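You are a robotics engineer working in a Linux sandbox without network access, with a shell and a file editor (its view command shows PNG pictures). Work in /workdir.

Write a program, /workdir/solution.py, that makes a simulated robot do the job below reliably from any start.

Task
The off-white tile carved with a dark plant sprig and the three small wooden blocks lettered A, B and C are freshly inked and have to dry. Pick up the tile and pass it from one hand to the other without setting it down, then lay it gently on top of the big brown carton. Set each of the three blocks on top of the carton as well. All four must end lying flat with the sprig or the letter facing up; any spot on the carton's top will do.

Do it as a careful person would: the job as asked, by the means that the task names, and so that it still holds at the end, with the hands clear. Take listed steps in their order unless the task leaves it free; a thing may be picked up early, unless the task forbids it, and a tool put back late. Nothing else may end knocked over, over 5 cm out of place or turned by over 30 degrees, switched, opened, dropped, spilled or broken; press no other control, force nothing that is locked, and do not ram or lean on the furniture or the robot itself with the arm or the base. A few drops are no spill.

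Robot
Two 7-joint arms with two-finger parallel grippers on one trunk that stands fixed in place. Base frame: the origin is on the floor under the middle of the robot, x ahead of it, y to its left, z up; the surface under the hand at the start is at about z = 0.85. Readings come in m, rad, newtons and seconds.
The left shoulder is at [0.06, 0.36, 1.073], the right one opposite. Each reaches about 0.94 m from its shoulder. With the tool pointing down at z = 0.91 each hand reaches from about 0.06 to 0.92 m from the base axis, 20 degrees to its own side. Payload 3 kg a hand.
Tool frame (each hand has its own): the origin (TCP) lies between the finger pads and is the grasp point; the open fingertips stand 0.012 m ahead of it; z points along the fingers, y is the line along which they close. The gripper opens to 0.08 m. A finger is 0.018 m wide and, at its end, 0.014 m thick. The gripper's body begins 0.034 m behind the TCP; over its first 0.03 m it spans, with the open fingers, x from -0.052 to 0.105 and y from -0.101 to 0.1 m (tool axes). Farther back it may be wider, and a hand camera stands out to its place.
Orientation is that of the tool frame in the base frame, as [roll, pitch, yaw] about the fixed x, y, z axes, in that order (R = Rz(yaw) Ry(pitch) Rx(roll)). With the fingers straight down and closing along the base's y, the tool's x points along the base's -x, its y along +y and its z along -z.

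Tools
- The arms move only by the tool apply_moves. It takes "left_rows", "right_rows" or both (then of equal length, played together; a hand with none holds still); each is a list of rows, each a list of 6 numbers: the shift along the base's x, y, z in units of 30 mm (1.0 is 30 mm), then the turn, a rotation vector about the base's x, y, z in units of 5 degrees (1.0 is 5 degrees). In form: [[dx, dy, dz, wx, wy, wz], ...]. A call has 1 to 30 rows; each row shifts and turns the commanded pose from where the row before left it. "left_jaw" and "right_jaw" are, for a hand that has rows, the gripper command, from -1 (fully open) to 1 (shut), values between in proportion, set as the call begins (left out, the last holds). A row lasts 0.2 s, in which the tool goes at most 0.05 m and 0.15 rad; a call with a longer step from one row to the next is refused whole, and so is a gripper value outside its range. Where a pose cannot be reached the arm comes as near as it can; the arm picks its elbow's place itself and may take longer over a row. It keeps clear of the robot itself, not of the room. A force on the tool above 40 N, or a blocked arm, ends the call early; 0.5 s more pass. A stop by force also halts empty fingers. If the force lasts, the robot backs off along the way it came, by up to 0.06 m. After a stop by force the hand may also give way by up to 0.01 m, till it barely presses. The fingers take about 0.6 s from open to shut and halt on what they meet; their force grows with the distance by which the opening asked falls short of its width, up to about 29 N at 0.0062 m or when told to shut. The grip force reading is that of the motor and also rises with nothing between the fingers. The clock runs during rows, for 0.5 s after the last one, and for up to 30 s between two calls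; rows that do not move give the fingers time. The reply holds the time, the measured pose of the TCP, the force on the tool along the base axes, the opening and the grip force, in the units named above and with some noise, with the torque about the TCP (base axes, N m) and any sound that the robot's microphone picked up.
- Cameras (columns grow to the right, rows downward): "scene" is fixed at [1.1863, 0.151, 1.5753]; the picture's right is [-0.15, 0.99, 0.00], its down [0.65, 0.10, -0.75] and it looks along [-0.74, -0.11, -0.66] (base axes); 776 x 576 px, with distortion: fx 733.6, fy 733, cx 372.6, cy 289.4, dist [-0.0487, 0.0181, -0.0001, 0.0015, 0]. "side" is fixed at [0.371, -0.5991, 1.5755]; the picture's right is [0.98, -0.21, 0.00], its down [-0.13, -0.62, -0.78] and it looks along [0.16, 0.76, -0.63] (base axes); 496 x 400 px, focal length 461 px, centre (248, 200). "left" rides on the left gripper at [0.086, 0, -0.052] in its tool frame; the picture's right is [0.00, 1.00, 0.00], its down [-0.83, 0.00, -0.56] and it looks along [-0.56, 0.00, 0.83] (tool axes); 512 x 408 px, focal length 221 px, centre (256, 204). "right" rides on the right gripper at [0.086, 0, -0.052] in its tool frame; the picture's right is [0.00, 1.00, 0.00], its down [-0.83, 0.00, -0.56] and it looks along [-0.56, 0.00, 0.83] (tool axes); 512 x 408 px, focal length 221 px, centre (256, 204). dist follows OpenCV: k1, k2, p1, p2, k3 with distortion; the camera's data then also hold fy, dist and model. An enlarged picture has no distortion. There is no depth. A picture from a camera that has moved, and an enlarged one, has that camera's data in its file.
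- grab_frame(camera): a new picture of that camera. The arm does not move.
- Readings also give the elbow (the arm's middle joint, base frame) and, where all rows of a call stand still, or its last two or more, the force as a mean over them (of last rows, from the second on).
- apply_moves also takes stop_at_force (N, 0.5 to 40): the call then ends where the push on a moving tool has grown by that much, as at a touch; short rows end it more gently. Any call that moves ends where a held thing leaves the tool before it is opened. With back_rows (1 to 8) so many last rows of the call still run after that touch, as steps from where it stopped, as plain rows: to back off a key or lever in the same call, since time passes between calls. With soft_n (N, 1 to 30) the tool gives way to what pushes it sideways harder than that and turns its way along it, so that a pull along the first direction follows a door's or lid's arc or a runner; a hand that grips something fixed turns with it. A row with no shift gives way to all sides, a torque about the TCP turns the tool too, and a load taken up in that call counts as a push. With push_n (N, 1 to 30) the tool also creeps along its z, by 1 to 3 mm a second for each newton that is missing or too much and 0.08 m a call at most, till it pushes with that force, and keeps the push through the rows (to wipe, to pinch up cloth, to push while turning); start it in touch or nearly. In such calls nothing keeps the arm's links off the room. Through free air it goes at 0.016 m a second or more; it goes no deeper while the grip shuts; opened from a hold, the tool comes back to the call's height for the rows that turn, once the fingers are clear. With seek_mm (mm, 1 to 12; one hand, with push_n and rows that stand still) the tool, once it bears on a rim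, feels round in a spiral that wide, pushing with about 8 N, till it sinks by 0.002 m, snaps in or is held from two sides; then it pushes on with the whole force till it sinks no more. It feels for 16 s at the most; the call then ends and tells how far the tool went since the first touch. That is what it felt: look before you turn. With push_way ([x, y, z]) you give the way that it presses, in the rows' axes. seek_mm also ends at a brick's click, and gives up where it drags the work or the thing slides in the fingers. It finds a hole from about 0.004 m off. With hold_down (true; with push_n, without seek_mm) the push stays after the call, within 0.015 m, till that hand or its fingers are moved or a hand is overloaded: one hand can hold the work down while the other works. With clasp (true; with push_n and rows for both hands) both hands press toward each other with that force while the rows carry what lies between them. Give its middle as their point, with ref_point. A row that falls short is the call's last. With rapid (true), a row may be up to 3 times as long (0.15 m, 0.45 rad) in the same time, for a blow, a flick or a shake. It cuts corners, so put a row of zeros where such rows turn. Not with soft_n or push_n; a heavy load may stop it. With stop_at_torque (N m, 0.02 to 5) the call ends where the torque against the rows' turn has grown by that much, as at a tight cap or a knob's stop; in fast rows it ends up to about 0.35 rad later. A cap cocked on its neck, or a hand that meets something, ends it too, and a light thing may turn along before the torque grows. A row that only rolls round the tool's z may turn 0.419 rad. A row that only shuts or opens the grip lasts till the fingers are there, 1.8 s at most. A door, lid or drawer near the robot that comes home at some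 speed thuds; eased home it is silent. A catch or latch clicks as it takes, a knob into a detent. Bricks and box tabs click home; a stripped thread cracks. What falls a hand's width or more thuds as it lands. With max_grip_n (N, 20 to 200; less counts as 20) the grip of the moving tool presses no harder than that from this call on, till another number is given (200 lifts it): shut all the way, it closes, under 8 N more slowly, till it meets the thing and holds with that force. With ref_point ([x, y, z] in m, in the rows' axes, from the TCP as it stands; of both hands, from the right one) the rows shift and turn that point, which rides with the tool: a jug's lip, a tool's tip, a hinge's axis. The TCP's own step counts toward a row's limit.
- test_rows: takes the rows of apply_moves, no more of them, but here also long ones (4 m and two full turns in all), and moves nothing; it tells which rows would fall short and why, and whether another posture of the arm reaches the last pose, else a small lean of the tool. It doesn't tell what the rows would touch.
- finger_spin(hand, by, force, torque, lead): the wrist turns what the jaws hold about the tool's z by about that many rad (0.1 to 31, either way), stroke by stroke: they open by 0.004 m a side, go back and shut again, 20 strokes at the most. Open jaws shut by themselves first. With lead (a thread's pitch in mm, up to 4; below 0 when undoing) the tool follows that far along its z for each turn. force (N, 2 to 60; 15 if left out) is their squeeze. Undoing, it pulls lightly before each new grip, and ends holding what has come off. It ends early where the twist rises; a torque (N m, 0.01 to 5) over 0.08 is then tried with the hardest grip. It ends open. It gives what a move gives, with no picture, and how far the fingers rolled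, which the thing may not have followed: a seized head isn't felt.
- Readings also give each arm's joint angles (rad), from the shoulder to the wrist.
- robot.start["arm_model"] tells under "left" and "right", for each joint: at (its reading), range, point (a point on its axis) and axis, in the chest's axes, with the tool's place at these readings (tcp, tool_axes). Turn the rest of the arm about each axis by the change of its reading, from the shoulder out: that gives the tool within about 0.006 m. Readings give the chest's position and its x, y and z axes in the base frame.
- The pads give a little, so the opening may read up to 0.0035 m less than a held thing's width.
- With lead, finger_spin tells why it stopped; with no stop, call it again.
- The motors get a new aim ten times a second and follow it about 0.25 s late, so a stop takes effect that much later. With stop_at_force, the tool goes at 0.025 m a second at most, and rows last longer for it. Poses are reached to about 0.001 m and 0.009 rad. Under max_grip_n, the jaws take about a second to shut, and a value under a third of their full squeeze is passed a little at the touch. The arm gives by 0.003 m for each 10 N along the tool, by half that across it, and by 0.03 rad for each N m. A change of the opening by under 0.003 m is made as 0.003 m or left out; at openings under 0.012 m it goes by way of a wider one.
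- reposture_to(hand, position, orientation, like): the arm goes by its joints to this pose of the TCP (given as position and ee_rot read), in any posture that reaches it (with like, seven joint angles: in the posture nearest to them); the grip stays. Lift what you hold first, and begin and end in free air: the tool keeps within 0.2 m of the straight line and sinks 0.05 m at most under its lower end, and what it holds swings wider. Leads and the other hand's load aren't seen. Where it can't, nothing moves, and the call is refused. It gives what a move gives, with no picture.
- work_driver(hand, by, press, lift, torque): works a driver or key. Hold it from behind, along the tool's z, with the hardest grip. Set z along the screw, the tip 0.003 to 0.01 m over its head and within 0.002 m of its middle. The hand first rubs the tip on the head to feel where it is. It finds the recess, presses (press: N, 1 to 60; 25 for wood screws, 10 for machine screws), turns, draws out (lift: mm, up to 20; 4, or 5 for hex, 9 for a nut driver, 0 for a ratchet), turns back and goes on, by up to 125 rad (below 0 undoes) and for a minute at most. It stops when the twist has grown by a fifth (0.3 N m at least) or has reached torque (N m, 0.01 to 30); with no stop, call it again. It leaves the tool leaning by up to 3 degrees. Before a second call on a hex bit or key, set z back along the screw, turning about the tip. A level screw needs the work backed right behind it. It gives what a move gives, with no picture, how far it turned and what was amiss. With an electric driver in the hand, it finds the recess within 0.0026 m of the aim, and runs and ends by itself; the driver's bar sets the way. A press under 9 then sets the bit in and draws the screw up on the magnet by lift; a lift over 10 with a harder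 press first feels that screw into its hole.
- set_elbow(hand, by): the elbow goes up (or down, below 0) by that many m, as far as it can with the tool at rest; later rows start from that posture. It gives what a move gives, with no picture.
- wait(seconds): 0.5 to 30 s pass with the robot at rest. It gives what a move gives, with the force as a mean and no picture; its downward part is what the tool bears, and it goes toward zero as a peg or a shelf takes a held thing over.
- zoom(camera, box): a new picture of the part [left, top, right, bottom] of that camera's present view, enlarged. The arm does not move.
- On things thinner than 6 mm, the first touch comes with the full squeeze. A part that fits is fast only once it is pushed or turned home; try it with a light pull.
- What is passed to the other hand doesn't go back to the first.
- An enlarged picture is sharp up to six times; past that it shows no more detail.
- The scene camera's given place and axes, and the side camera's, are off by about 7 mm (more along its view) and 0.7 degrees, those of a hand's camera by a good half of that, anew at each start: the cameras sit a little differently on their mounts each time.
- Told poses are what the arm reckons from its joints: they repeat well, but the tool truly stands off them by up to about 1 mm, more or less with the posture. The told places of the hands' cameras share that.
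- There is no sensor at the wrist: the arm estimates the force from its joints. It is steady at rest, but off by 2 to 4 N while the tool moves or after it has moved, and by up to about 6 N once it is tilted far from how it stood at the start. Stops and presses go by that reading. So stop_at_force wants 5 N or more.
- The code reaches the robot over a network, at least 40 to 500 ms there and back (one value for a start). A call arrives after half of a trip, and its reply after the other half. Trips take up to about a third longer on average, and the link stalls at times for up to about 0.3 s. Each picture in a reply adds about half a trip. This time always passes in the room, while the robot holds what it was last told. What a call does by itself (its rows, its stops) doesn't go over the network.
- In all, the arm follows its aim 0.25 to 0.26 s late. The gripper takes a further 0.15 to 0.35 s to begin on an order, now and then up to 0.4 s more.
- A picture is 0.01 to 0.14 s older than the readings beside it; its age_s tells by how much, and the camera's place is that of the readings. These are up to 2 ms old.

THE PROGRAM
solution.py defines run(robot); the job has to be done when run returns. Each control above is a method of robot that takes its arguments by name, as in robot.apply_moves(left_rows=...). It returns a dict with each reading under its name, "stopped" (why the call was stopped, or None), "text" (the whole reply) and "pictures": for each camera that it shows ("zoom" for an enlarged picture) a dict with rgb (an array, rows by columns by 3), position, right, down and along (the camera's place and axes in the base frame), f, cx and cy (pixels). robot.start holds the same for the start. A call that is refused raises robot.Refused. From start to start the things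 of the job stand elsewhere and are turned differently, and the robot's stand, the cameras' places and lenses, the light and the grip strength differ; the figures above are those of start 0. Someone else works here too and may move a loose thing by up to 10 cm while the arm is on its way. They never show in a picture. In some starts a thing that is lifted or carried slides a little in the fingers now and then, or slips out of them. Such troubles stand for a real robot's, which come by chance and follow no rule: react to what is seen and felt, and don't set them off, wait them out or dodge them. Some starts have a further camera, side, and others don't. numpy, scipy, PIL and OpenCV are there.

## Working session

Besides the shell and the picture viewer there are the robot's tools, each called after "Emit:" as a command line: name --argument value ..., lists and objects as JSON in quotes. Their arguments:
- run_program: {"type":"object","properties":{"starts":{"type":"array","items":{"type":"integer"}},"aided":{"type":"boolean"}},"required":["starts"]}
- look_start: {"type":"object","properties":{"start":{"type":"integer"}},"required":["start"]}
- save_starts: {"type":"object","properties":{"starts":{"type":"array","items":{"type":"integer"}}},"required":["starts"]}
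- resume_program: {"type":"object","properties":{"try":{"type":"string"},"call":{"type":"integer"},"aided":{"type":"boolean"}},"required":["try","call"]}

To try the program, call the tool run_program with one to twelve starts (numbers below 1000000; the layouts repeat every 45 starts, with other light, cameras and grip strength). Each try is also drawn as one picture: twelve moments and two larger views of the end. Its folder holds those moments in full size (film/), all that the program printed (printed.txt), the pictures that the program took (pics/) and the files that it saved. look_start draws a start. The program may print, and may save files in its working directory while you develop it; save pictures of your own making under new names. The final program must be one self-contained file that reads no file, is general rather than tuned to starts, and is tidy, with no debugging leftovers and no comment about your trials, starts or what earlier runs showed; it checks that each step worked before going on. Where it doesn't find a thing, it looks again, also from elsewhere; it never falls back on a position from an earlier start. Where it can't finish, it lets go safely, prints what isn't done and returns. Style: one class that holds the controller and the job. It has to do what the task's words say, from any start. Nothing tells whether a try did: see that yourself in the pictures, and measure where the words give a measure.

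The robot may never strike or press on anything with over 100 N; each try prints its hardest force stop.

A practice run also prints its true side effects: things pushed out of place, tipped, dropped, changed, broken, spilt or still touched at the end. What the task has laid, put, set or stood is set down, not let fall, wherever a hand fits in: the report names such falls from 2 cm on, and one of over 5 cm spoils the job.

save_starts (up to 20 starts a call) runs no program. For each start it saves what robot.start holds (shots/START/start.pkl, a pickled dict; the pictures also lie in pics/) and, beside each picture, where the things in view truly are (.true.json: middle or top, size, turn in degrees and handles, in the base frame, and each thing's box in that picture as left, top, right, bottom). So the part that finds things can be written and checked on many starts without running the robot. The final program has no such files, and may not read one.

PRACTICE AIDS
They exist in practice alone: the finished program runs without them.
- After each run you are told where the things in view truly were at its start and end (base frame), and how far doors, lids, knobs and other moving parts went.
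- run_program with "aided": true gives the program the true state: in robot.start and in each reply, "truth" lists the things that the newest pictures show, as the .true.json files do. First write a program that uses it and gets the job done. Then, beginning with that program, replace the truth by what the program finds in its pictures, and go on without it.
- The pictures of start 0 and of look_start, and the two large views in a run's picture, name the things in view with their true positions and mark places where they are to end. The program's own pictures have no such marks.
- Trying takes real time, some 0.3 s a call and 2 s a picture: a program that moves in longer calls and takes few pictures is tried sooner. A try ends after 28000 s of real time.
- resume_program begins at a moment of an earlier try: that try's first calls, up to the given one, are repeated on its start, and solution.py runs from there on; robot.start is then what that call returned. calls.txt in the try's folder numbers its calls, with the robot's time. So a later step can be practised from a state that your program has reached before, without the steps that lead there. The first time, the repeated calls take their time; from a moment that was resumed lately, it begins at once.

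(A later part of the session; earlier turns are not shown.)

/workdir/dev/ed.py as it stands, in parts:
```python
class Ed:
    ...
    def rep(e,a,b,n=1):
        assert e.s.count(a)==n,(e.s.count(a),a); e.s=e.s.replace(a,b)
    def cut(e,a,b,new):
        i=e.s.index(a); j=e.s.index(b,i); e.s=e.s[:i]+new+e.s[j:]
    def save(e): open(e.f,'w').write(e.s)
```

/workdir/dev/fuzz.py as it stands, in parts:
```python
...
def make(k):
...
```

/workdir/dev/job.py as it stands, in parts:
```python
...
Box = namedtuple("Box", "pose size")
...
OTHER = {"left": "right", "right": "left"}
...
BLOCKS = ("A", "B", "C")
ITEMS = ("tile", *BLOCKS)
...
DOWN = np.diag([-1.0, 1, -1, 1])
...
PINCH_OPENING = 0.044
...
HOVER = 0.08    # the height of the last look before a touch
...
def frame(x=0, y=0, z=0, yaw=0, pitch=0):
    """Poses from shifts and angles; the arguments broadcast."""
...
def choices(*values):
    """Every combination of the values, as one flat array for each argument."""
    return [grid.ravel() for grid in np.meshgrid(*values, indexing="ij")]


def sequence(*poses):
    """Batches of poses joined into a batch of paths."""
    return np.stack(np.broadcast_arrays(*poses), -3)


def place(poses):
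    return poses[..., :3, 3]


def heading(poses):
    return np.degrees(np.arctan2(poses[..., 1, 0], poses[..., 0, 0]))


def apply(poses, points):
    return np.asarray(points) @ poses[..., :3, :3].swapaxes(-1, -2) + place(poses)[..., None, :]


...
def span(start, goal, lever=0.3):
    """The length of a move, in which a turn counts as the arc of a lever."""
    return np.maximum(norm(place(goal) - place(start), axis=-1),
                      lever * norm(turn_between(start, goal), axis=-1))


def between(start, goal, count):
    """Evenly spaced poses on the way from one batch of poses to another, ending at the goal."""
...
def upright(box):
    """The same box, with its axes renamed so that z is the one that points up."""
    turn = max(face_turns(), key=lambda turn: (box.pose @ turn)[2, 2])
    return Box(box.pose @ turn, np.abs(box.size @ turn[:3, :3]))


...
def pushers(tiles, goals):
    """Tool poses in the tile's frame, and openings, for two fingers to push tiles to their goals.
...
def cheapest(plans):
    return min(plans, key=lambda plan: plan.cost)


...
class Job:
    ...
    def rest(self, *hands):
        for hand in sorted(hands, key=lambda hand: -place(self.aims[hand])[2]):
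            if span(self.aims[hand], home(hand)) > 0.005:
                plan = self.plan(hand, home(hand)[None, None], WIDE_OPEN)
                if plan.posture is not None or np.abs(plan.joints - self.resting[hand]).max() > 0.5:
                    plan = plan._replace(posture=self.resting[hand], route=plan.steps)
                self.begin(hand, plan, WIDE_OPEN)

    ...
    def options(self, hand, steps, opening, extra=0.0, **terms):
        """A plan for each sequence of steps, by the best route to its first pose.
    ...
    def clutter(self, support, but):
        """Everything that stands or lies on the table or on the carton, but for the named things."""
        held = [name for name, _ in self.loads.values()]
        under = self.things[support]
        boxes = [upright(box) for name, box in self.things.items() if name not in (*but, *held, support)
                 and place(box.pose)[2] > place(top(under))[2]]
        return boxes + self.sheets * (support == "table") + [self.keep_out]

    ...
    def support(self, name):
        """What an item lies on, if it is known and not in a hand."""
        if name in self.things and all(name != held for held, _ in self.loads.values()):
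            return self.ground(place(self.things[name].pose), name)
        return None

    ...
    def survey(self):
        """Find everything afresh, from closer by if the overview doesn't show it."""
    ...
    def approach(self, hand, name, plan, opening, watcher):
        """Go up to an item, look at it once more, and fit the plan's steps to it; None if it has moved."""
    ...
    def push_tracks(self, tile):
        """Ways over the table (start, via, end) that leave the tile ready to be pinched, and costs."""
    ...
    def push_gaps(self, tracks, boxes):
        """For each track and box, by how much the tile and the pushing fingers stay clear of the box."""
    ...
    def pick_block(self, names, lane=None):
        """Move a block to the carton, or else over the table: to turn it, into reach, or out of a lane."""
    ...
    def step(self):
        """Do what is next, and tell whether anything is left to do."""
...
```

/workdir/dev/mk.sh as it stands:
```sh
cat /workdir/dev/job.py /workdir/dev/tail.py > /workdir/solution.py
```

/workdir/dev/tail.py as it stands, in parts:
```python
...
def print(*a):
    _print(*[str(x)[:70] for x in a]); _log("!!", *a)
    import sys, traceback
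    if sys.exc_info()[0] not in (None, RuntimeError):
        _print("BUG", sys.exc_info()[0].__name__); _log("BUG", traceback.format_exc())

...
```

```bash
cd /workdir/dev; cat fuzz.py; echo ------; cat mock.py; grep -c . f1.txt; grep "Trouble\|Not on\|Error" f1.txt
```

```text
import os; os.environ['OMP_NUM_THREADS']=os.environ['OPENBLAS_NUM_THREADS']='1'
from mock import *
import mock
class F(M):
    def shove(s,h,goal):
        super().shove(h,goal); r=s.rng; t=s.things['tile']
        s.things['tile']=Box(t.pose@frame(*r.normal(0,0.0015,2),0,r.normal(0,2.5)),t.size)
    def pick_block(s,names,lane=None):
        if lane is None and TILE: raise StopIteration
        return super().pick_block(names,lane)
TILE=os.environ.get('TILE')
def make(k):
    r=np.random.default_rng(k); d,th,sh=truth(k%45); tb=th['table']
    def jig(n,reach,inset,turn):
        for _ in range(300):
            b=th[n]; a=r.uniform(0,2*np.pi); q=reach*r.uniform()**.5
            p=frame(q*np.cos(a),q*np.sin(a))@b.pose@frame(yaw=r.uniform(-turn,turn))
            oth=[x for m,x in th.items() if m not in (n,'table')]+(sh if n!='carton' else [])
            if footprint_gaps(p,b.size,oth).min()>0.012 and -gap(apply(p,hull(b.size)),tb,2).max()>inset: th[n]=Box(p,b.size); return
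    jig('carton',0.02,-0.03,20); jig('tile',0.1,-0.02,180)
    for n in BLOCKS: jig(n,0.1,0.003,180)
    rb=Fake(d); rb.aim={}; rb.inside={}; J=F(rb); rb.J=J; J.th=th; J.sh=sh; J.log=[]; J.J_tr=[]; J.rng=r
    return J,rb
def fz(k):
    J,rb=make(k); out=[]; job.print=(lambda *a: out.append(' '.join(map(str,a)))); t0=time.time(); job.PATIENCE=5
    try: J.work()
    except StopIteration: out.append('tile done')
    return f'{k} cpu {time.time()-t0:.0f} '+' '.join(J.log)+' | '+'; '.join(f'{o[:50]} x{out.count(o)}' for o in dict.fromkeys(out))
if __name__=='__main__':
    from multiprocessing import Pool
    L=range(int(sys.argv[1]),int(sys.argv[2])) if sys.argv[1]!='l' else list(map(int,sys.argv[2:]))
    with Pool(2) as p:
        for r in p.imap(fz,L): print(r,flush=True)
------
import sys,time,os
os.environ['OMP_NUM_THREADS']='1'; os.environ['OPENBLAS_NUM_THREADS']='1'
import numpy as np
from common import load
import types,collections
src=open('/workdir/dev/job.py').read()
src=src.replace("            fine &= (slack > ","            WHY(hand,legs,leg,fine,slack,least<=limit,names,angles,model)\n            fine &= (slack > ")
job=types.ModuleType('job'); sys.modules['job']=job; exec(compile(src,'job.py','exec'),job.__dict__)
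from job import *
why=collections.deque(maxlen=int(os.environ.get("N",14)))
def WHY(hand,legs,leg,fine,slack,hit,names,q,model):
    names=list(names)+['arm']; c=collections.Counter()
    for i in range(len(slack)):
        if slack[i]<=0.05 or not fine[i]: c['q%d'%(1+np.argmin(np.abs(q[i][:,None]-model['range']).min(1)-0.365*(np.arange(7)==3)))]+=1
        elif hit[i].any(): b,k=np.argwhere(hit[i])[0]; c[f'{names[k]}{k if names[k]=="fixed" else ""}:{b}']+=1
        else: c['ok']+=1
    why.append(f'{hand} {leg}/{legs} {dict(c)}')
job.WHY=WHY
np.set_printoptions(precision=3,suppress=True,linewidth=200)
class Refused(Exception): pass
class Fake:
    Refused=Refused
    def __init__(s,d): s.start=d; s.r={k:v for k,v in d.items() if k!='pictures'}; s.t=0; s.slack=9; s.calls=0
    def apply_moves(s,**k):
        s.calls+=1
        for h in OTHER:
            if h+'_rows' not in k: continue
            m=s.J.models[h]; q=np.array([s.r[h+'_joint angles']],float)
            if h not in s.aim: s.aim[h]=s.J.tool(h)
            a=s.aim[h].copy()
            assert len(k[h+'_rows'])<=30
            for row in k[h+'_rows']:
                row=np.array(row,float); assert norm(row[:3])*0.03<=0.05 and norm(row[3:])*np.radians(5)<=0.15
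                a[:3,3]+=row[:3]*0.03; a[:3,:3]=Rotation.from_rotvec(row[3:]*np.radians(5)).as_matrix()@a[:3,:3]
                q,e=solve(m,q,a[None]); s.t+=0.2
                s.slack=min(s.slack,np.abs(q[0][:,None]-m['range']).min())
            s.t+=0.8
            T=chain(m,q)[0][0]; s.aim[h]=T if e[0]>0.002 else a
            s.r=dict(s.r); s.r[h+'_joint angles']=q[0]; s.r[h+'_position']=place(T); s.r[h+'_ee_rot']=Rotation.from_matrix(T[:3,:3]).as_euler('xyz')
            if h+'_jaw' in k: s.r[h+'_grip_width']=max((1-k[h+'_jaw'])*0.04,s.inside.get(h,0))
        s.r['stopped']=None
        return s.r
    def reposture_to(s,hand,position,orientation,like):
        h=hand; m=s.J.models[h]; s.calls+=1; q=np.array([like]); a=frame(*position); a[:3,:3]=Rotation.from_euler('xyz',orientation).as_matrix()
        s.t+=1+1.3*np.abs(q[0]-s.r[h+'_joint angles']).max(); s.aim[h]=a
        s.r=dict(s.r); s.r[h+'_joint angles']=q[0]; s.r[h+'_position']=place(a); s.r[h+'_ee_rot']=orientation; s.r['stopped']=None
        return s.r
TAB={17:(0.72,-0.088,-45),21:(0.72,-0.088,-45),27:(0.72,-0.088,-45),29:(0.72,-0.018,-45)}
def truth(s):
    d,T=load(s); g=lambda n:[t for t in T if t['name']==n]
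    B=lambda t,n: Box(frame(*t['centre'],t['yaw']),SIZES[n])
    th={'carton':B(g('stock carton')[0],'carton'),'tile':B(g('lino block')[0],'tile')}
    for n,t in zip(BLOCKS,g('type block')): th[n]=B(t,n)
    if s in TAB: x,y,a=TAB[s]
    else:
        a=0
        if g('edition book'): c=g('edition book')[0]['centre']; x,y=c[0]+0.22,c[1]+0.18
        else: x,y=0.62,0
    tb=th['table']=Box(frame(x,y,0.425,a),SIZES['table'])
    th['book']=Box(tb.pose@frame(-0.22,-0.18,0.434),SIZES['book'])
    return d,th,[Box(tb.pose@frame(-0.01,-0.16,0.425),np.array([0.16,0.195,0.005]))]
class M(Job):
    def survey(s):
        for hand, lookouts in LOOKOUTS.items():
            s.rest(OTHER[hand])
            for lookout in lookouts: s.travel(hand, with_lens_at(*lookout)[None])
            s.rest(hand)
        if not s.things: s.things=dict(s.th); s.sheets=s.sh
        table=s.things['table']
        s.keep_out = Box(table.pose @ frame(0, table.size[1] / 2 + 0.35, 0.5), np.array([0.66, 0.2, 2.0]))
    def snap(s,h): s.robot.t+=0.5; return View(None,s.tool(h)@frame(*LENS),0,0)
    def notice(s,v,names): return list(names)
    def gauge(s,t): pass
    def trace(s,v,old): return old
    def recognise(s,v,n): return s.things[n]
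    def swing(s,h,p): n=s.robot.calls; super().swing(h,p); s.log.append('~'+h[0]+('R' if p is s.resting[h] else '')+('!' if h in s.loads else '')+str(s.robot.calls-n))
    def release(s,h,o):
        s.robot.inside[h]=0; s.last=s.things[s.loads[h][0]]; super().release(h,o)
    def examine(s,n,spot):
        u=upright(s.last); flat=frame(*spot[:2],TABLE_TOP+u.size[2]/2,heading(u.pose)); s.things[n]=Box(flat@inv(u.pose)@s.last.pose,SIZES[n]); s.log.append(f'f{s.things[n].pose[2,2]:.0f}/{np.degrees(np.arccos(min(1,u.pose[2,2]))):.0f}')
        s.look_round(spot+[0,0,0.015],0.2,3)
    def check_carton(s,*v,**k): pass
    def touch_down(s,h,goal,early): s.move(h,[goal],0.01)
    def grip(s,h,n,w,w2): s.robot.inside[h]=w; super().grip(h,n,w,w2); s.log.append(f'{h[0]}:{n}'+(f'({heading(s.aims[h]@inv(LEVEL)):.0f})' if n=='tile' else ''))
    def push_tile_in(s):
        if len(s.log)>32: raise RuntimeError('loop')
        super().push_tile_in(); s.log.append(f'in{s.margin("tile")*1000:.0f}')
    def approach(s,h,n,*a):
        if n=='tile' and a[-1]==h: s.log.append(h[0].upper())
        return super().approach(h,n,*a)
    def lay_down(s,h,p): super().lay_down(h,p); s.log.append(f'lay({heading(s.aims[h]@inv(LEVEL)):.0f},{-s.margin("tile")*1000:.0f})')
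    def push_tile(s):
        a=s.things['tile'].pose; s.log.append('P')
        if len(s.log)>32: raise RuntimeError('loop')
        super().push_tile(); b=s.things['tile'].pose; s.J_tr.append(b)
        if norm(place(a)-place(b))>1e-4: s.log[-1]=f'P{1000*norm(place(a)-place(b)):.0f}/{-1000*gap(place(b),s.things["table"],2):.0f}'
    def set_block(s,h,lane):
        if len(s.log)>32: raise RuntimeError('loop')
        super().set_block(h,lane); s.log.append('>c' if lane is None else '>t')
job.find_mount=lambda *a: np.zeros(3)
def one(s,verbose=False):
    d,th,sh=truth(s); rb=Fake(d); rb.aim={}; rb.inside={}; J=M(rb); rb.J=J; J.th=th; J.sh=sh; J.log=[]; J.J_tr=[]
    out=[]; job.print=(lambda *a: out.append(' '.join(map(str,a))))
    t0=time.time()
    if verbose:
        J.survey()
        while True:
            t1=time.time()
            try: more=J.step()
            except RuntimeError as e: print(e,J.log,J.joints('left'),J.joints('right')); print('\n'.join(why)); break
            if verbose>1: print(J.log[-3:],round(time.time()-t1,1),round(rb.t),J.joints('left'),J.joints('right'))
            if not more: break
    else: J.work()
    return f'{s} cpu {time.time()-t0:.0f} sim {rb.t:.0f} calls {rb.calls} slack {rb.slack:.2f} '+' '.join(J.log)+' | '+'; '.join(dict.fromkeys(o[:60] for o in out))
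if __name__=='__main__':
    if sys.argv[1]=='v': [print(one(int(a),1)) for a in sys.argv[2:]]
    else:
        from multiprocessing import Pool
        L=range(45) if sys.argv[1]=='all' else list(map(int,sys.argv[1:]))
        with Pool(2) as p:
            for r in p.imap(one,L): print(r,flush=True)
121
40 cpu 18 P P179/24 r:tile(-9) l:tile(-135) ~r5 lay(-86,30) R in17 | Trouble: no safe way for the right arm to change i x2; tile done x1
66 cpu 13 P l:B >t P P155/226 P P28/222 P P33/221 P ~lR4 P P P P | Trouble: no safe way for the right hand x5; Not on the carton as asked: tile, A, B, C x1
120 cpu 12 P P174/28 r:tile(-2) l:tile(170) ~r5 lay(-97,30) R in18 | Trouble: no safe way for the right arm to change i x1; tile done x1
```

```bash
cd /workdir/dev; cat > /tmp/f66.py <<'E'
import os; os.environ['TILE']='1'
from fuzz import *
import matplotlib; matplotlib.use('Agg'); import matplotlib.pyplot as plt
k=int(sys.argv[1])
J,rb=make(k)
J.survey()
fig,ax=plt.subplots(figsize=(8,8))
def draw(b,c,l=None):
    p=apply(b.pose,np.array([[1,1,0],[1,-1,0],[-1,-1,0],[-1,1,0],[1,1,0]])*b.size/2); ax.plot(p[:,0],p[:,1],c)
    if l: ax.text(*place(b.pose)[:2],l)
for n,b in J.things.items(): draw(b,'k',n)
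for b in J.sheets: draw(b,'y')
op=J.push
def push(start,goals,cost):
    print('push',place(start),heading(start),'goals',place(goals)[:6,:2].tolist(),cost[:6],cost[-1]); op(start,goals,cost)
J.push=push
for i in range(10):
    try: J.step()
    except RuntimeError as e: print(e); print('\n'.join(why)); break
    except StopIteration: break
    for n in ITEMS: draw(J.things[n],'r',str(i))
ax.set_aspect('equal'); fig.savefig('o.png',dpi=80)
print(J.log)
E
PYTHONPATH=. python /tmp/f66.py 66 2>&1 | cut -c1-260 | tail -30
```

```text
Traceback (most recent call last):
  File "/tmp/f66.py", line 2, in <module>
    from fuzz import *
  File "/workdir/dev/fuzz.py", line 2, in <module>
    from mock import *
  File "/workdir/dev/mock.py", line 4, in <module>
    from common import load
  File "/workdir/dev/common.py", line 1, in <module>
    import pickle,json,glob,numpy as np,cv2
ModuleNotFoundError: No module named 'cv2'
```

```bash
cd /workdir/dev; echo $PYTHONPATH; PYTHONPATH=.:$PYTHONPATH python /tmp/f66.py 66 2>&1 | cut -c1-260 | tail -30
```

```text
Traceback (most recent call last):
  File "/tmp/f66.py", line 3, in <module>
    import matplotlib; matplotlib.use('Agg'); import matplotlib.pyplot as plt
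    ^^^^^^^^^^^^^^^^^
ModuleNotFoundError: No module named 'matplotlib'
```

```bash
cd /workdir/dev; cat > f66.py <<'E'
import os; os.environ['TILE']='1'
from fuzz import *
import cv2
k=int(sys.argv[1])
J,rb=make(k)
J.survey()
im=np.full((800,800,3),255,np.uint8)
P=lambda p: np.rint(np.c_[400-p[:,1]*800, 1000-p[:,0]*800]).astype(np.int32)
def draw(b,c,l=None):
    p=apply(b.pose,np.array([[1,1,0],[1,-1,0],[-1,-1,0],[-1,1,0]])*b.size/2); cv2.polylines(im,[P(p)],True,c,1)
    if l: cv2.putText(im,l,P(place(b.pose)[None])[0].tolist(),0,0.4,c)
for n,b in J.things.items(): draw(b,(0,0,0),n)
for b in J.sheets: draw(b,(0,160,160))
op=J.push
def push(start,goals,cost):
    print('push',place(start),heading(start).round(),'goals',place(goals)[:6,:2].round(2).tolist(),cost[:3],cost[-1]); op(start,goals,cost)
J.push=push
for i in range(10):
    try: J.step()
    except RuntimeError as e: print(e); print('\n'.join(why)); break
    except StopIteration: break
    for n in ITEMS: draw(J.things[n],(0,0,255),str(i))
cv2.imwrite('o.png',im)
print(J.log)
E
python f66.py 66 2>&1 | cut -c1-260 | tail -30
```

```text
push [0.808 0.124 0.856] -28.0 goals [[0.72, 0.02], [0.74, -0.0], [0.72, 0.02], [0.74, -0.0], [0.7, -0.0], [0.7, -0.0]] [6.801 6.852 6.904] 8.518142805225182
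push [ 0.761 -0.024  0.856] -28.0 goals [[0.5, 0.13], [0.51, 0.15], [0.66, 0.04], [0.63, 0.06], [0.68, 0.02], [0.63, 0.06]] [4.393 4.407 6.403] 6.8704636933925896
push [ 0.783 -0.041  0.856] -30.0 goals [[0.5, 0.13], [0.51, 0.15], [0.68, 0.02], [0.66, 0.04], [0.66, 0.04], [0.68, 0.02]] [4.524 4.575 6.513] 6.914656515516569
push [ 0.807 -0.064  0.856] -33.0 goals [[0.51, 0.15], [0.5, 0.13], [0.53, 0.16], [0.68, 0.02], [0.66, 0.04], [0.7, -0.0]] [4.744 4.76  5.239] 7.085409987009932
no safe way for the right hand
left 4/3 {'ok': 2}
left 5/3 {'q4': 2}
left 0/1 {'ok': 103, 'carton:9': 32, 'carton:13': 35}
left 1/1 {'ok': 59, 'table:19': 37, 'table:7': 4, 'C:6': 1, 'A:7': 2}
left 2/1 {'ok': 59}
left 3/1 {'q4': 59}
right 0/1 {'carton:13': 14, 'carton:9': 15, 'carton:8': 2, 'carton:11': 1, 'carton:6': 1}
right 0/2 {'ok': 33}
right 1/2 {'carton:13': 14, 'carton:9': 15, 'carton:8': 2, 'carton:11': 1, 'carton:6': 1}
right 0/3 {'ok': 33}
right 1/3 {'ok': 33}
right 2/3 {'carton:15': 15, 'carton:9': 15, 'carton:8': 2, 'carton:6': 1}
right 0/1 {'carton:17': 87, 'carton:9': 109, 'carton:5': 1, 'carton:8': 5, 'carton:13': 6, 'carton:6': 2, 'carton:7': 3}
left 0/1 {'ok': 1}
['P', 'l:B', '>t', 'P', 'P155/226', 'P', 'P28/222', 'P', 'P33/221', 'P', '~lR4']
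```

View /workdir/dev/o.png

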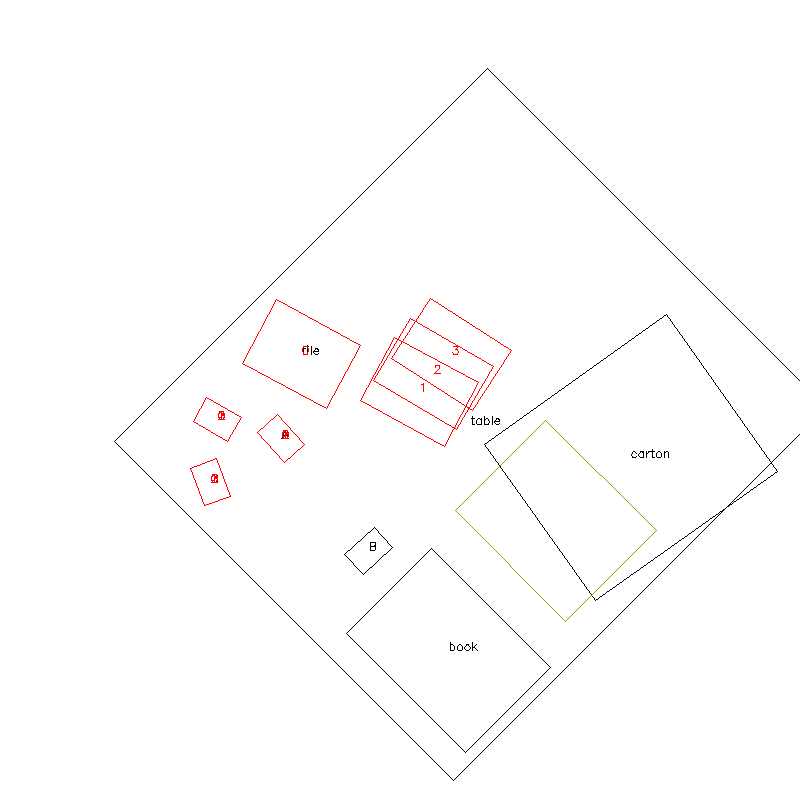

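```bash
cd /workdir/dev; cp job.py job_v7.py; cat > /tmp/e.py <<'E'
from ed import Ed
e=Ed()
e.cut('    def push_tile(self):','        steps = self.approach(hand, "tile", plan, opening[choice], hand)','''    def push_options(self, starts, goals, cost=0.0):
        """For each start and goal of the tile, the best way for a hand to push it with two fingers."""
        way, facing, lean = choices(np.arange(len(goals)), (0, 180), (0, 20, 65))
        starts, ends, leans, up = starts[way], goals[way], lean > 0, frame(z=HOVER)
        tools, opening = pushers(starts, ends)
        posed = frame(-0.003 * leans, 0, 0.0014 * leans, pitch=-lean) @ frame(yaw=facing) @ DOWN
        behind, touching = (tools @ frame(-back) @ posed for back in (0.011, 0))
        steps = sequence(up @ starts @ behind, starts @ behind, starts @ touching,
                         ends @ touching, ends @ behind, up @ ends @ behind)
        extra = np.broadcast_to(cost, len(goals))[way] + 1.5 * leans
        extra += np.where(facing, 0, np.where(lean < 45, 0.5, np.inf))
        pushes = [Push(plan.cost + (hand == "right"), hand, plan, opening[plan.choice]) for hand in OTHER
                  for plan in self.options(hand, steps, opening, extra, touch="tile",
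                                           rival=self.resting[OTHER[hand]])]
        return [cheapest(push for push in pushes if way[push.plan.choice] == i) for i in range(len(goals))]

    def best_tracks(self, tile, blocks):
        """The best few tracks that the arms can follow, their costs, and which blocks lie in their way."""
        tracks, cost = self.push_tracks(tile)
        gaps = self.push_gaps(tracks, [*map(upright, blocks), *self.clutter("table", ITEMS)])
        blocked = gaps[:, :len(blocks)] < 0
        cost = cost + 0.5 * np.exp(-gaps.clip(0) / 0.01).sum(1) + 8 * blocked.sum(1)
        cost[gaps[:, len(blocks):].min(1) < 0] = np.inf
        for few in np.array_split(np.argsort(cost)[:450], 15):
            for leg in (1, 0):
                real = few[span(tracks[few, leg], tracks[few, leg + 1]) > 0.001]
                if len(real):
                    pushes = self.push_options(tracks[real, leg], tracks[real, leg + 1], cost[real])
                    few = few[~np.isin(few, real[np.isinf([push.cost for push in pushes])])]
            if len(few):
                return tracks[few], cost[few], blocked[few]
        raise RuntimeError("no way to push the tile to the table's edge")

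    def push_tile(self):
        """Clear the tile's best way to the table's edge, or push it along one leg of that way."""
        tile = upright(self.things["tile"])
        blocks = {name: self.things.pop(name) for name in BLOCKS if self.support(name) in ("table", "tile")}
        try:
            tracks, cost, blocked = self.best_tracks(tile, blocks.values())
        finally:
            self.things.update(blocks)
        if blocked[0].any():
            lane = [Box(poses[0], tile.size + [0.04, 0.04, 0]) for leg in (0, 1)
                    for poses in between(tracks[:1, leg], tracks[:1, leg + 1], 6)]
            return self.pick_block([name for name, hit in zip(blocks, blocked[0]) if hit], lane)
        start, via, end = tracks.swapaxes(0, 1)
        goals = np.where((span(start, via) > 0.001)[:, None, None], via, end)
        self.push(start, goals, np.where(blocked.any(1), np.inf, cost))

    def push(self, starts, goals, cost):
        """Push the tile by its rim to the best of some goals."""
        price, hand, plan, opening = cheapest(self.push_options(starts, goals, cost))
        if np.isinf(price):
            raise RuntimeError("no safe way to push the tile")
        self.rest(OTHER[hand])
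        plan = self.plan(hand, plan.steps[None], opening, touch="tile")
''')
e.rep('self.approach(hand, "tile", plan, opening[choice], hand)','self.approach(hand, "tile", plan, opening, hand)')
e.rep('''Grasp = namedtuple("Grasp", "hand name plan opening hold")
''','''Grasp = namedtuple("Grasp", "hand name plan opening hold")
Push = namedtuple("Push", "cost hand plan opening")
''')
e.rep('''            if np.isfinite(worth).any():
                break
''','''            if np.isfinite(worth).any():
                break
        else:
            raise RuntimeError("no place at the table's edge to pinch the tile")
''')
e.rep('''        self.push(tile.pose, goals[best], cost[best])''','''        self.push(np.tile(tile.pose, (len(best), 1, 1)), goals[best], cost[best])''')
e.save()
E
PYTHONPATH=.:$PYTHONPATH python /tmp/e.py; cat ed.py; sed -n '/def push(self/,/def shove/p' job.py; awk 'length>110' job.py; cat f1.txt | wc -l;  grep "Trouble\|Not on\|Error" f1.txt
```

```text
class Ed:
    def __init__(e,f='job.py'): e.f=f; e.s=open(f).read()
    def rep(e,a,b,n=1):
        assert e.s.count(a)==n,(e.s.count(a),a); e.s=e.s.replace(a,b)
    def cut(e,a,b,new):
        i=e.s.index(a); j=e.s.index(b,i); e.s=e.s[:i]+new+e.s[j:]
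    def save(e): open(e.f,'w').write(e.s)
    def push(self, starts, goals, cost):
        """Push the tile by its rim to the best of some goals."""
        price, hand, plan, opening = cheapest(self.push_options(starts, goals, cost))
        if np.isinf(price):
            raise RuntimeError("no safe way to push the tile")
        self.rest(OTHER[hand])
        plan = self.plan(hand, plan.steps[None], opening, touch="tile")
        steps = self.approach(hand, "tile", plan, opening, hand)
        if steps is None:
            return
        self.move(hand, [frame(z=0.02) @ steps[1]], 0.02)
        self.feel(hand, *steps[1:3])
        self.shove(hand, plan.steps[3])
        self.move(hand, self.aims[hand] @ inv(plan.steps[3]) @ plan.steps[4:], 0.02)
        if not self.notice(self.snap(hand), ["tile"]):
            self.locate("tile")

    def shove(self, hand, goal):
        return sequence(grips @ frame(z=-0.06), grips), np.where(apart, 0.03 * np.abs(ways % 180 - 90), np.inf)
                taking = cheapest(self.options("left", steps, PINCH_OPENING, extra, touch="tile", rival=rival))
135
40 cpu 18 P P179/24 r:tile(-9) l:tile(-135) ~r5 lay(-86,30) R in17 | Trouble: no safe way for the right arm to change i x2; tile done x1
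66 cpu 13 P l:B >t P P155/226 P P28/222 P P33/221 P ~lR4 P P P P | Trouble: no safe way for the right hand x5; Not on the carton as asked: tile, A, B, C x1
120 cpu 12 P P174/28 r:tile(-2) l:tile(170) ~r5 lay(-97,30) R in18 | Trouble: no safe way for the right arm to change i x1; tile done x1
```

```bash
cd /workdir/dev; python f66.py 66 2>&1 | cut -c1-260 | tail -12
```

```text
right 4/2 {'ok': 2}
right 5/2 {'ok': 2}
right 6/2 {'ok': 2}
right 0/3 {'ok': 4}
right 1/3 {'q4': 2, 'ok': 2}
right 2/3 {'ok': 2}
right 3/3 {'ok': 2}
right 4/3 {'ok': 2}
right 5/3 {'ok': 2}
right 6/3 {'ok': 2}
right 7/3 {'ok': 2}
['P']
```

```bash
cd /workdir/dev; pkill -f fuzz.py; cat > /tmp/g.py <<'E'
import os; os.environ['TILE']='1'
from fuzz import *
J,rb=make(int(sys.argv[1])); J.survey()
po=J.push_options
def f(s,g,c=0):
    t=time.time(); r=po(s,g,c); print(len(g),'fin in',np.isfinite(c).sum(),'fin',sum(np.isfinite(p.cost) for p in r),np.min(c).round(1),place(s)[0,:2],place(g)[0,:2],round(time.time()-t,1)); return r
J.push_options=f
for i in range(5):
    try: J.step()
    except RuntimeError as e: print(e); break
    except StopIteration: break
print(J.log)
E
PYTHONPATH=.:$PYTHONPATH python /tmp/g.py 66 | cut -c1-200
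```

```text
30 fin in 30 fin 7 15.3 [0.72 0.02] [0.497 0.135] 0.7
7 fin in 7 fin 0 15.3 [0.808 0.124] [0.677 0.106] 0.0
30 fin in 30 fin 0 16.0 [ 0.785 -0.045] [0.497 0.135] 0.5
30 fin in 30 fin 20 16.7 [ 0.893 -0.066] [0.54  0.177] 1.1
20 fin in 20 fin 0 23.2 [0.808 0.124] [0.655 0.085] 0.0
30 fin in 30 fin 30 23.4 [0.742 0.085] [0.497 0.135] 1.2
30 fin in 30 fin 0 23.4 [0.808 0.124] [0.742 0.085] 0.0
30 fin in 30 fin 24 23.5 [0.677 0.063] [0.526 0.163] 1.0
24 fin in 24 fin 0 23.5 [0.808 0.124] [0.677 0.063] 0.0
29 fin in 29 fin 23 23.5 [0.763 0.107] [0.497 0.135] 1.0
23 fin in 23 fin 0 23.5 [0.808 0.124] [0.763 0.107] 0.0
29 fin in 29 fin 18 23.6 [0.72  0.106] [0.526 0.163] 0.9
18 fin in 18 fin 0 23.6 [0.808 0.124] [0.72  0.106] 0.0
29 fin in 29 fin 20 23.7 [0.655 0.214] [0.497 0.135] 0.8
20 fin in 20 fin 0 23.7 [0.808 0.124] [0.655 0.214] 0.0
29 fin in 29 fin 16 23.8 [0.742 0.258] [0.526 0.163] 0.7
16 fin in 16 fin 0 23.8 [0.808 0.124] [0.742 0.258] 0.0
29 fin in 29 fin 10 23.9 [ 0.828 -0.001] [0.511 0.149] 0.8
10 fin in 10 fin 0 23.9 [0.808 0.124] [0.72  0.279] 0.0
29 fin in 29 fin 2 24.1 [0.612 0.042] [0.526 0.163] 0.7
2 fin in 2 fin 0 24.1 [0.808 0.124] [0.612 0.042] 0.0
29 fin in 29 fin 0 24.3 [ 0.893 -0.023] [0.511 0.149] 0.5
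29 fin in 29 fin 4 24.6 [ 0.828 -0.045] [0.54  0.177] 0.5
4 fin in 4 fin 0 31.7 [0.808 0.124] [0.742 0.128] 0.0
29 fin in 29 fin 18 31.7 [0.634 0.15 ] [0.511 0.149] 0.8
18 fin in 18 fin 0 31.7 [0.808 0.124] [0.634 0.15 ] 0.0
29 fin in 3 fin 0 32.3 [0.893 0.107] [0.511 0.149] 0.0
no way to push the tile to the table's edge
['P']
```

```bash
cd /workdir/dev; cat > /tmp/e.py <<'E'
from ed import Ed
e=Ed()
e.cut('        way, facing, lean = choices(np.arange(len(goals)), (0, 180), (0, 20, 65))','        pushes = [Push(','''        way, style = choices(np.arange(len(goals)), np.arange(len(PUSH_STYLES)))
        starts, ends, (facing, lean, extra), up = starts[way], goals[way], PUSH_STYLES[style].T, frame(z=HOVER)
        tools, opening = pushers(starts, ends)
        posed = frame(-0.003 * (lean > 0), 0, 0.0014 * (lean != 0), pitch=-lean) @ frame(yaw=facing) @ DOWN
        behind, touching = (tools @ frame(-back) @ posed for back in (0.011, 0))
        steps = sequence(up @ starts @ behind, starts @ behind, starts @ touching,
                         ends @ touching, ends @ behind, up @ ends @ behind)
''')
e.rep('''for plan in self.options(hand, steps, opening, extra, touch="tile",''','''for plan in self.options(hand, steps, opening, cost[way] + extra, touch="tile",''')
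e.rep('def push_options(self, starts, goals, cost=0.0):','def push_options(self, starts, goals, cost):')
e.rep('''PATIENCE = 16 ''','''# Ways to hold a pushing hand: its turn, how far it leans back from the tile, and the cost.
PUSH_STYLES = np.array([(180, 0, 0), (180, 20, 1.5), (180, 65, 1.5), (0, 0, 0.5), (0, 20, 2), (0, -20, 4)])
PATIENCE = 16 ''')
e.rep('''        starts, ends, (facing, lean, extra), up = starts[way], goals[way], PUSH_STYLES[style].T, frame(z=HOVER)
''','''        facing, lean, extra = PUSH_STYLES[style].T
        starts, ends, up = starts[way], goals[way], frame(z=HOVER)
''')
e.rep('''        return sequence(grips @ frame(z=-0.06), grips), np.where(apart, 0.03 * np.abs(ways % 180 - 90), np.inf)
''','''        cost = np.where(apart, 0.03 * np.abs(ways % 180 - 90), np.inf)
        return sequence(grips @ frame(z=-0.06), grips), cost
''')
e.rep('''                taking = cheapest(self.options("left", steps, PINCH_OPENING, extra, touch="tile", rival=rival))
                if giving.cost + taking.cost < least:
                    best, least = giving, giving.cost + taking.cost
''','''                takings = self.options("left", steps, PINCH_OPENING, extra, touch="tile", rival=rival)
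                if giving.cost + cheapest(takings).cost < least:
                    best, least = giving, giving.cost + cheapest(takings).cost
''')
e.save()
E
PYTHONPATH=.:$PYTHONPATH python /tmp/e.py; awk 'length>110' job.py; grep -n "PATIENCE = " -B9 job.py;  PYTHONPATH=.:$PYTHONPATH python /tmp/g.py 66 | cut -c1-200
```

```text
79-
80-WIDE_OPEN = 0.08
81-PINCH_OPENING = 0.044
82-LEEWAY = 0.022  # how much wider than a block the jaws open
83-HOVER = 0.08    # the height of the last look before a touch
84-INLAND = 0.12   # how far from the table's edges a block is best handled
85-LEANS = np.array([0, 15, -15, 30, -25, 40, -35, 50])  # of the hand on a block
86-# Ways to hold a pushing hand: its turn, how far it leans back from the tile, and the cost.
87-PUSH_STYLES = np.array([(180, 0, 0), (180, 20, 1.5), (180, 65, 1.5), (0, 0, 0.5), (0, 20, 2), (0, -20, 4)])
88:PATIENCE = 16   # the number of troubles at which the job is given up
30 fin in 30 fin 9 15.3 [0.72 0.02] [0.497 0.135] 0.9
9 fin in 9 fin 9 15.3 [0.808 0.124] [0.677 0.106] 0.3
30 fin in 30 fin 9 6.8 [0.677 0.106] [0.54  0.177] 0.8
9 fin in 9 fin 9 6.8 [0.808 0.124] [0.677 0.106] 0.3
9 fin in 9 fin 9 6.8 [0.808 0.124] [0.677 0.106] 0.3
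30 fin in 30 fin 17 4.4 [0.696 0.084] [0.54  0.177] 1.2
13 fin in 13 fin 13 6.4 [0.696 0.084] [0.591 0.15 ] 1.2
17 fin in 14 fin 14 4.4 [0.696 0.084] [0.54  0.177] 1.5
['P', 'l:A', '>t', 'P', 'P118/191', 'P', 'P185/11', 'r:tile(-30)', 'l:tile(-105)']
```

```bash
cd /workdir/dev; sh mk.sh; echo 'PUSH_STYLES[:5, 2] += 12' >> ../solution.py; (python mock.py all > m_all.txt 2>&1 &); cat tail.py | head -60; cat rep.sh
```

```text
# ---- DEBUG TAIL
_print = print
def _log(*a):
    with open('debug.txt', 'a') as f:
        _print(*a, file=f)
def _wrap(name):
    inner = getattr(Job, name)
    def outer(self, *a, **k):
        _log(f"[{self.readings['time']:.0f}] {name} {[x for x in a if isinstance(x, (str, float))]}")
        return inner(self, *a, **k)
    setattr(Job, name, outer)
for _n in "survey push_tile pick_tile hand_over lay_tile push_tile_in move_block set_block inspect locate examine push swing".split():
    _wrap(_n)
def _fmt(p):
    return f"({p[0,3]:.4f},{p[1,3]:.4f},{p[2,3]:.4f},{heading(p):.1f})"
_cmd = Job.command
def _command(self, hand, rows, opening=None, **o):
    try:
        return _cmd(self, hand, rows, opening, **o)
    finally:
        r = self.readings
        if "approached as far" in r["text"]:
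            _log("    SHORT", hand, r["text"].split("approached as far")[1][:110].replace("\n", " "))
        if r["stopped"] or o or (opening is not None and len(rows) == 1):
            _log(f"    {hand} {o} open={opening} -> w={self.opening(hand):.4f} at {np.round(r[hand+'_position'],4)} F={np.round(r[hand+'_ft_force'],1)} stop={(r['stopped'] or '')[:70]}")
Job.command = _command
_notice = Job.notice
def _n2(self, view, names):
    old = {n: self.things[n].pose for n in names}
    seen = _notice(self, view, names)
    _log("    notice " + "; ".join(f"{n} " + (f"{_fmt(self.things[n].pose)} d={1000*span(old[n], self.things[n].pose, 0.06):.0f} L={fit_print(view, n, self.things[n], True)[1]:.2f}" if n in seen else "unseen") for n in names))
    return seen
Job.notice = _n2
_trace = Job.trace
def _t2(self, views, old):
    r = _trace(self, views, old)
    fit = outline_fits(views, upright(r or old).pose[None], upright(old).size, self.things["carton"], 0)[0]
    _log(f"    trace@{self.robot.n} {'None' if r is None else round(1000 * span(r.pose, old.pose, 0.06))} fit={fit:.2f}")
    return r
Job.trace = _t2
_survey = Job.survey
def _s2(self):
    _survey(self)
    _log("    " + "; ".join(f"{n} {_fmt(b.pose)}" for n, b in self.things.items()))
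Job.survey = _s2
_shove = Job.shove
def _sh2(self, hand, goal):
    _shove(self, hand, goal)
    _log(f"    shove rest={1000*span(self.aims[hand], goal):.0f}")
Job.shove = _sh2
_cc = Job.check_carton
def _c2(self, *views, **k):
    _cc(self, *views, **k)
    _log(f"    box@{self.robot.n} " + _fmt(self.things["carton"].pose))
Job.check_carton = _c2
def print(*a):
    _print(*[str(x)[:70] for x in a]); _log("!!", *a)
    import sys, traceback
for d in /workdir/runs/$1_start*; do echo "== $(basename $d)"; grep "SHORT\|SLIP\|!!\|examine\|locate \['right\|TRUE" $d/debug.txt | grep -v "All four" | cut -c1-${2:-150} | uniq | head -${3:-14}; done
```

Emit:
run_program --starts '[247,251]'

```text
start 247: the program ran to its end; ended at 322 s after 135 calls; force stops 0; side effects: none; picture: runs/032_start247/film.png
truly, at the start (base frame, m): lino block middle [0.366, 0.256, 0.856], turned 34.0 degrees; stock carton middle [0.831, -0.123, 0.95], turned -10.0 degrees; type block middle [0.448, 0.108, 0.862], turned 144.0 degrees; type block middle [0.62, 0.316, 0.862], turned -26.0 degrees; type block middle [0.55, 0.258, 0.862], turned -85.0 degrees; edition book middle [0.4, -0.13, 0.859], turned 0.0 degrees; etching paper middle [0.42, -0.11, 0.85], its own corners [[0.345, -0.205, 0.85], [0.495, -0.205, 0.85], [0.495, -0.015, 0.85], [0.345, -0.015, 0.85]], 100% lying open; etching paper middle [0.61, -0.11, 0.85], its own corners [[0.535, -0.205, 0.85], [0.685, -0.205, 0.85], [0.685, -0.015, 0.85], [0.535, -0.015, 0.85]], 100% lying open
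truly, at the end (base frame, m): lino block middle [0.825, -0.073, 1.056], turned 36.0 degrees; stock carton middle [0.831, -0.123, 0.95], turned -10.0 degrees; type block middle [0.774, -0.182, 1.062], turned 120.0 degrees; type block middle [0.857, -0.212, 1.062], turned -90.0 degrees; type block middle [0.736, -0.117, 1.062], turned -178.0 degrees
truly, parts that move: paper table etching paper drawer slides from 0 (shut) to 381 (open) mm: 0 at the start, 0 to 0 on the way, 0 at the end; paper table blotters drawer slides from 0 (shut) to 381 (open) mm: 0 at the start, 0 to 0 on the way, 0 at the end; paper table white mounts drawer slides from 0 (shut) to 381 (open) mm: 0 at the start, 0 to 0 on the way, 0 at the end; easel ledge slides from 0 (shut) to 400 (open) mm: -0 at the start, -0 to -0 on the way, -0 at the end
A has moved
All four lie on the carton.

start 251: the program ran to its end; ended at 318 s after 145 calls; force stops 0; side effects: none; picture: runs/032_start251/film.png
truly, at the start (base frame, m): lino block middle [0.347, 0.242, 0.856], turned 158.0 degrees; stock carton middle [0.799, -0.096, 0.95], turned -86.0 degrees; type block middle [0.671, 0.33, 0.862], turned -89.0 degrees; type block middle [0.539, 0.023, 0.862], turned -68.0 degrees; type block middle [0.42, 0.034, 0.862], turned -62.0 degrees; etching paper middle [0.61, -0.11, 0.85], its own corners [[0.535, -0.205, 0.85], [0.685, -0.205, 0.85], [0.685, -0.015, 0.85], [0.535, -0.015, 0.85]], 100% lying open; edition book middle [0.4, -0.13, 0.859], turned 0.0 degrees; etching paper middle [0.42, -0.11, 0.85], its own corners [[0.345, -0.205, 0.85], [0.495, -0.205, 0.85], [0.495, -0.015, 0.85], [0.345, -0.015, 0.85]], 100% lying open
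truly, at the end (base frame, m): lino block middle [0.758, -0.067, 1.056], turned -178.0 degrees; stock carton middle [0.798, -0.096, 0.95], turned -86.0 degrees; type block middle [0.848, -0.006, 1.062], turned 90.0 degrees; type block middle [0.721, -0.174, 1.062], turned -89.0 degrees; type block middle [0.686, -0.032, 1.062], turned 0.0 degrees
truly, parts that move: paper table etching paper drawer slides from 0 (shut) to 381 (open) mm: 0 at the start, 0 to 0 on the way, 0 at the end; paper table blotters drawer slides from 0 (shut) to 381 (open) mm: 0 at the start, 0 to 0 on the way, 0 at the end; paper table white mounts drawer slides from 0 (shut) to 381 (open) mm: 0 at the start, 0 to 0 on the way, 0 at the end; easel ledge slides from 0 (shut) to 400 (open) mm: -0 at the start, -0 to -0 on the way, -0 at the end
Trouble: B slipped out of the right hand
All four lie on the carton.
```

```bash
cd /workdir; for s in 247 251; do echo == $s; grep -v "^    \(left\|right\)" runs/032_start$s/debug.txt | head -32 | cut -c1-170; done; cat dev/m_all.txt | wc -l
```

```text
== 247
[0] survey []
    box@12 (0.8259,-0.1207,0.9500,-9.7)
    carton (0.8259,-0.1207,0.9500,-9.7); book (0.3953,-0.1311,0.8590,0.0); table (0.6198,0.0479,0.4250,-0.2); tile (0.3662,0.2542,0.8560,34.7); A (0.4471,0.1071,0.8615,14
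  (call 14)
[26] pick_tile []
[26] push_tile []
[26] push []
    notice tile (0.3667,0.2551,0.8560,34.9) d=1 L=0.92; A unseen; B unseen; C unseen
    shove rest=215
    notice tile (0.3668,0.2544,0.8560,34.7) d=1 L=0.92
  (call 21)
[46] pick_tile []
[46] push_tile []
[46] push []
    notice tile (0.3669,0.2546,0.8560,34.8) d=0 L=0.92; A unseen; B unseen; C unseen
    shove rest=40
    notice tile (0.3179,0.0852,0.8560,35.6) d=3 L=0.91
  (call 32)
[72] pick_tile []
[77] swing ['right']
    notice tile (0.3179,0.0852,0.8560,35.6) d=0 L=0.94; A (0.4471,0.1071,0.8615,142.9) d=0 L=0.97; B (0.6200,0.3151,0.8615,-26.5) d=0 L=0.94; C (0.5498,0.2570,0.8615,-86.
  (call 42)
[97] hand_over []
[100] locate ['tile']
    notice tile (0.4326,0.0160,1.1200,30.0) d=0 L=0.93
  (call 51)
[118] lay_tile []
    box@53 (0.8269,-0.1254,0.9500,-9.6)
    box@55 (0.8272,-0.1252,0.9500,-9.7)
    notice tile unseen
[129] locate ['tile']
    notice tile (0.7731,-0.0084,1.0960,35.1) d=3 L=0.95
== 251
[0] survey []
    box@12 (0.8013,-0.0993,0.9500,-86.5)
    carton (0.8013,-0.0993,0.9500,-86.5); book (0.4004,-0.1320,0.8590,-0.1); table (0.6195,0.0480,0.4250,0.2); tile (0.3446,0.2404,0.8560,159.5); A (0.6677,0.3284,0.8615,
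  (call 14)
[23] pick_tile []
[23] push_tile []
[23] push []
    notice tile (0.3464,0.2433,0.8560,160.0) d=3 L=0.93; A unseen; B unseen; C unseen
    shove rest=121
    notice tile (0.3465,0.2430,0.8560,159.9) d=0 L=0.92
  (call 21)
[38] pick_tile []
[38] push_tile []
[38] push []
    notice tile (0.3465,0.2429,0.8560,159.7) d=0 L=0.92; A unseen; B unseen; C unseen
    shove rest=40
    notice tile (0.3345,0.1653,0.8560,160.3) d=2 L=0.92
  (call 30)
[56] pick_tile []
[56] push_tile []
[56] push []
    notice tile (0.3364,0.1648,0.8560,159.5) d=2 L=0.94; A unseen; B unseen; C (0.4207,0.0338,0.8615,-62.8) d=4 L=0.96
    shove rest=0
    notice tile (0.3106,0.2074,0.8560,159.4) d=2 L=0.94
  (call 39)
[84] pick_tile []
    notice tile (0.3106,0.2074,0.8560,159.4) d=0 L=0.93; A (0.6677,0.3284,0.8615,-89.4) d=0 L=0.97; B (0.5372,0.0206,0.8615,-67.8) d=0 L=0.94; C (0.4207,0.0338,0.8615,-62
  (call 44)
[97] hand_over []
[100] locate ['tile']
    notice tile (0.3722,0.1140,1.0500,150.4) d=1 L=0.93
  (call 53)
23
```

View /workdir/runs/032_start247/film.png

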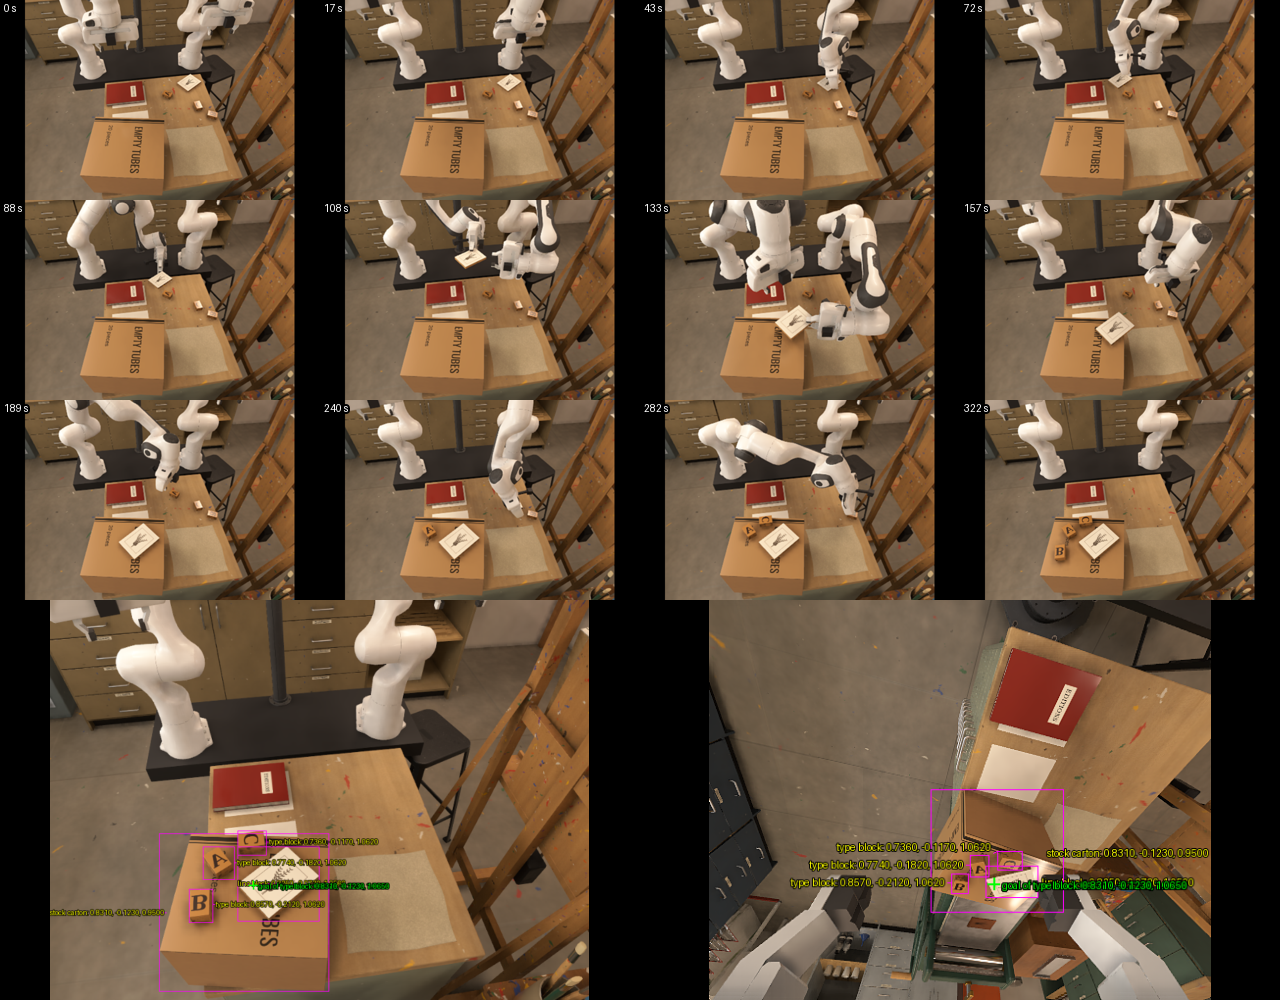

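```bash
cd /workdir/dev; sh mk.sh; cp job.py job_v8.py
```

```text
(no output)
```

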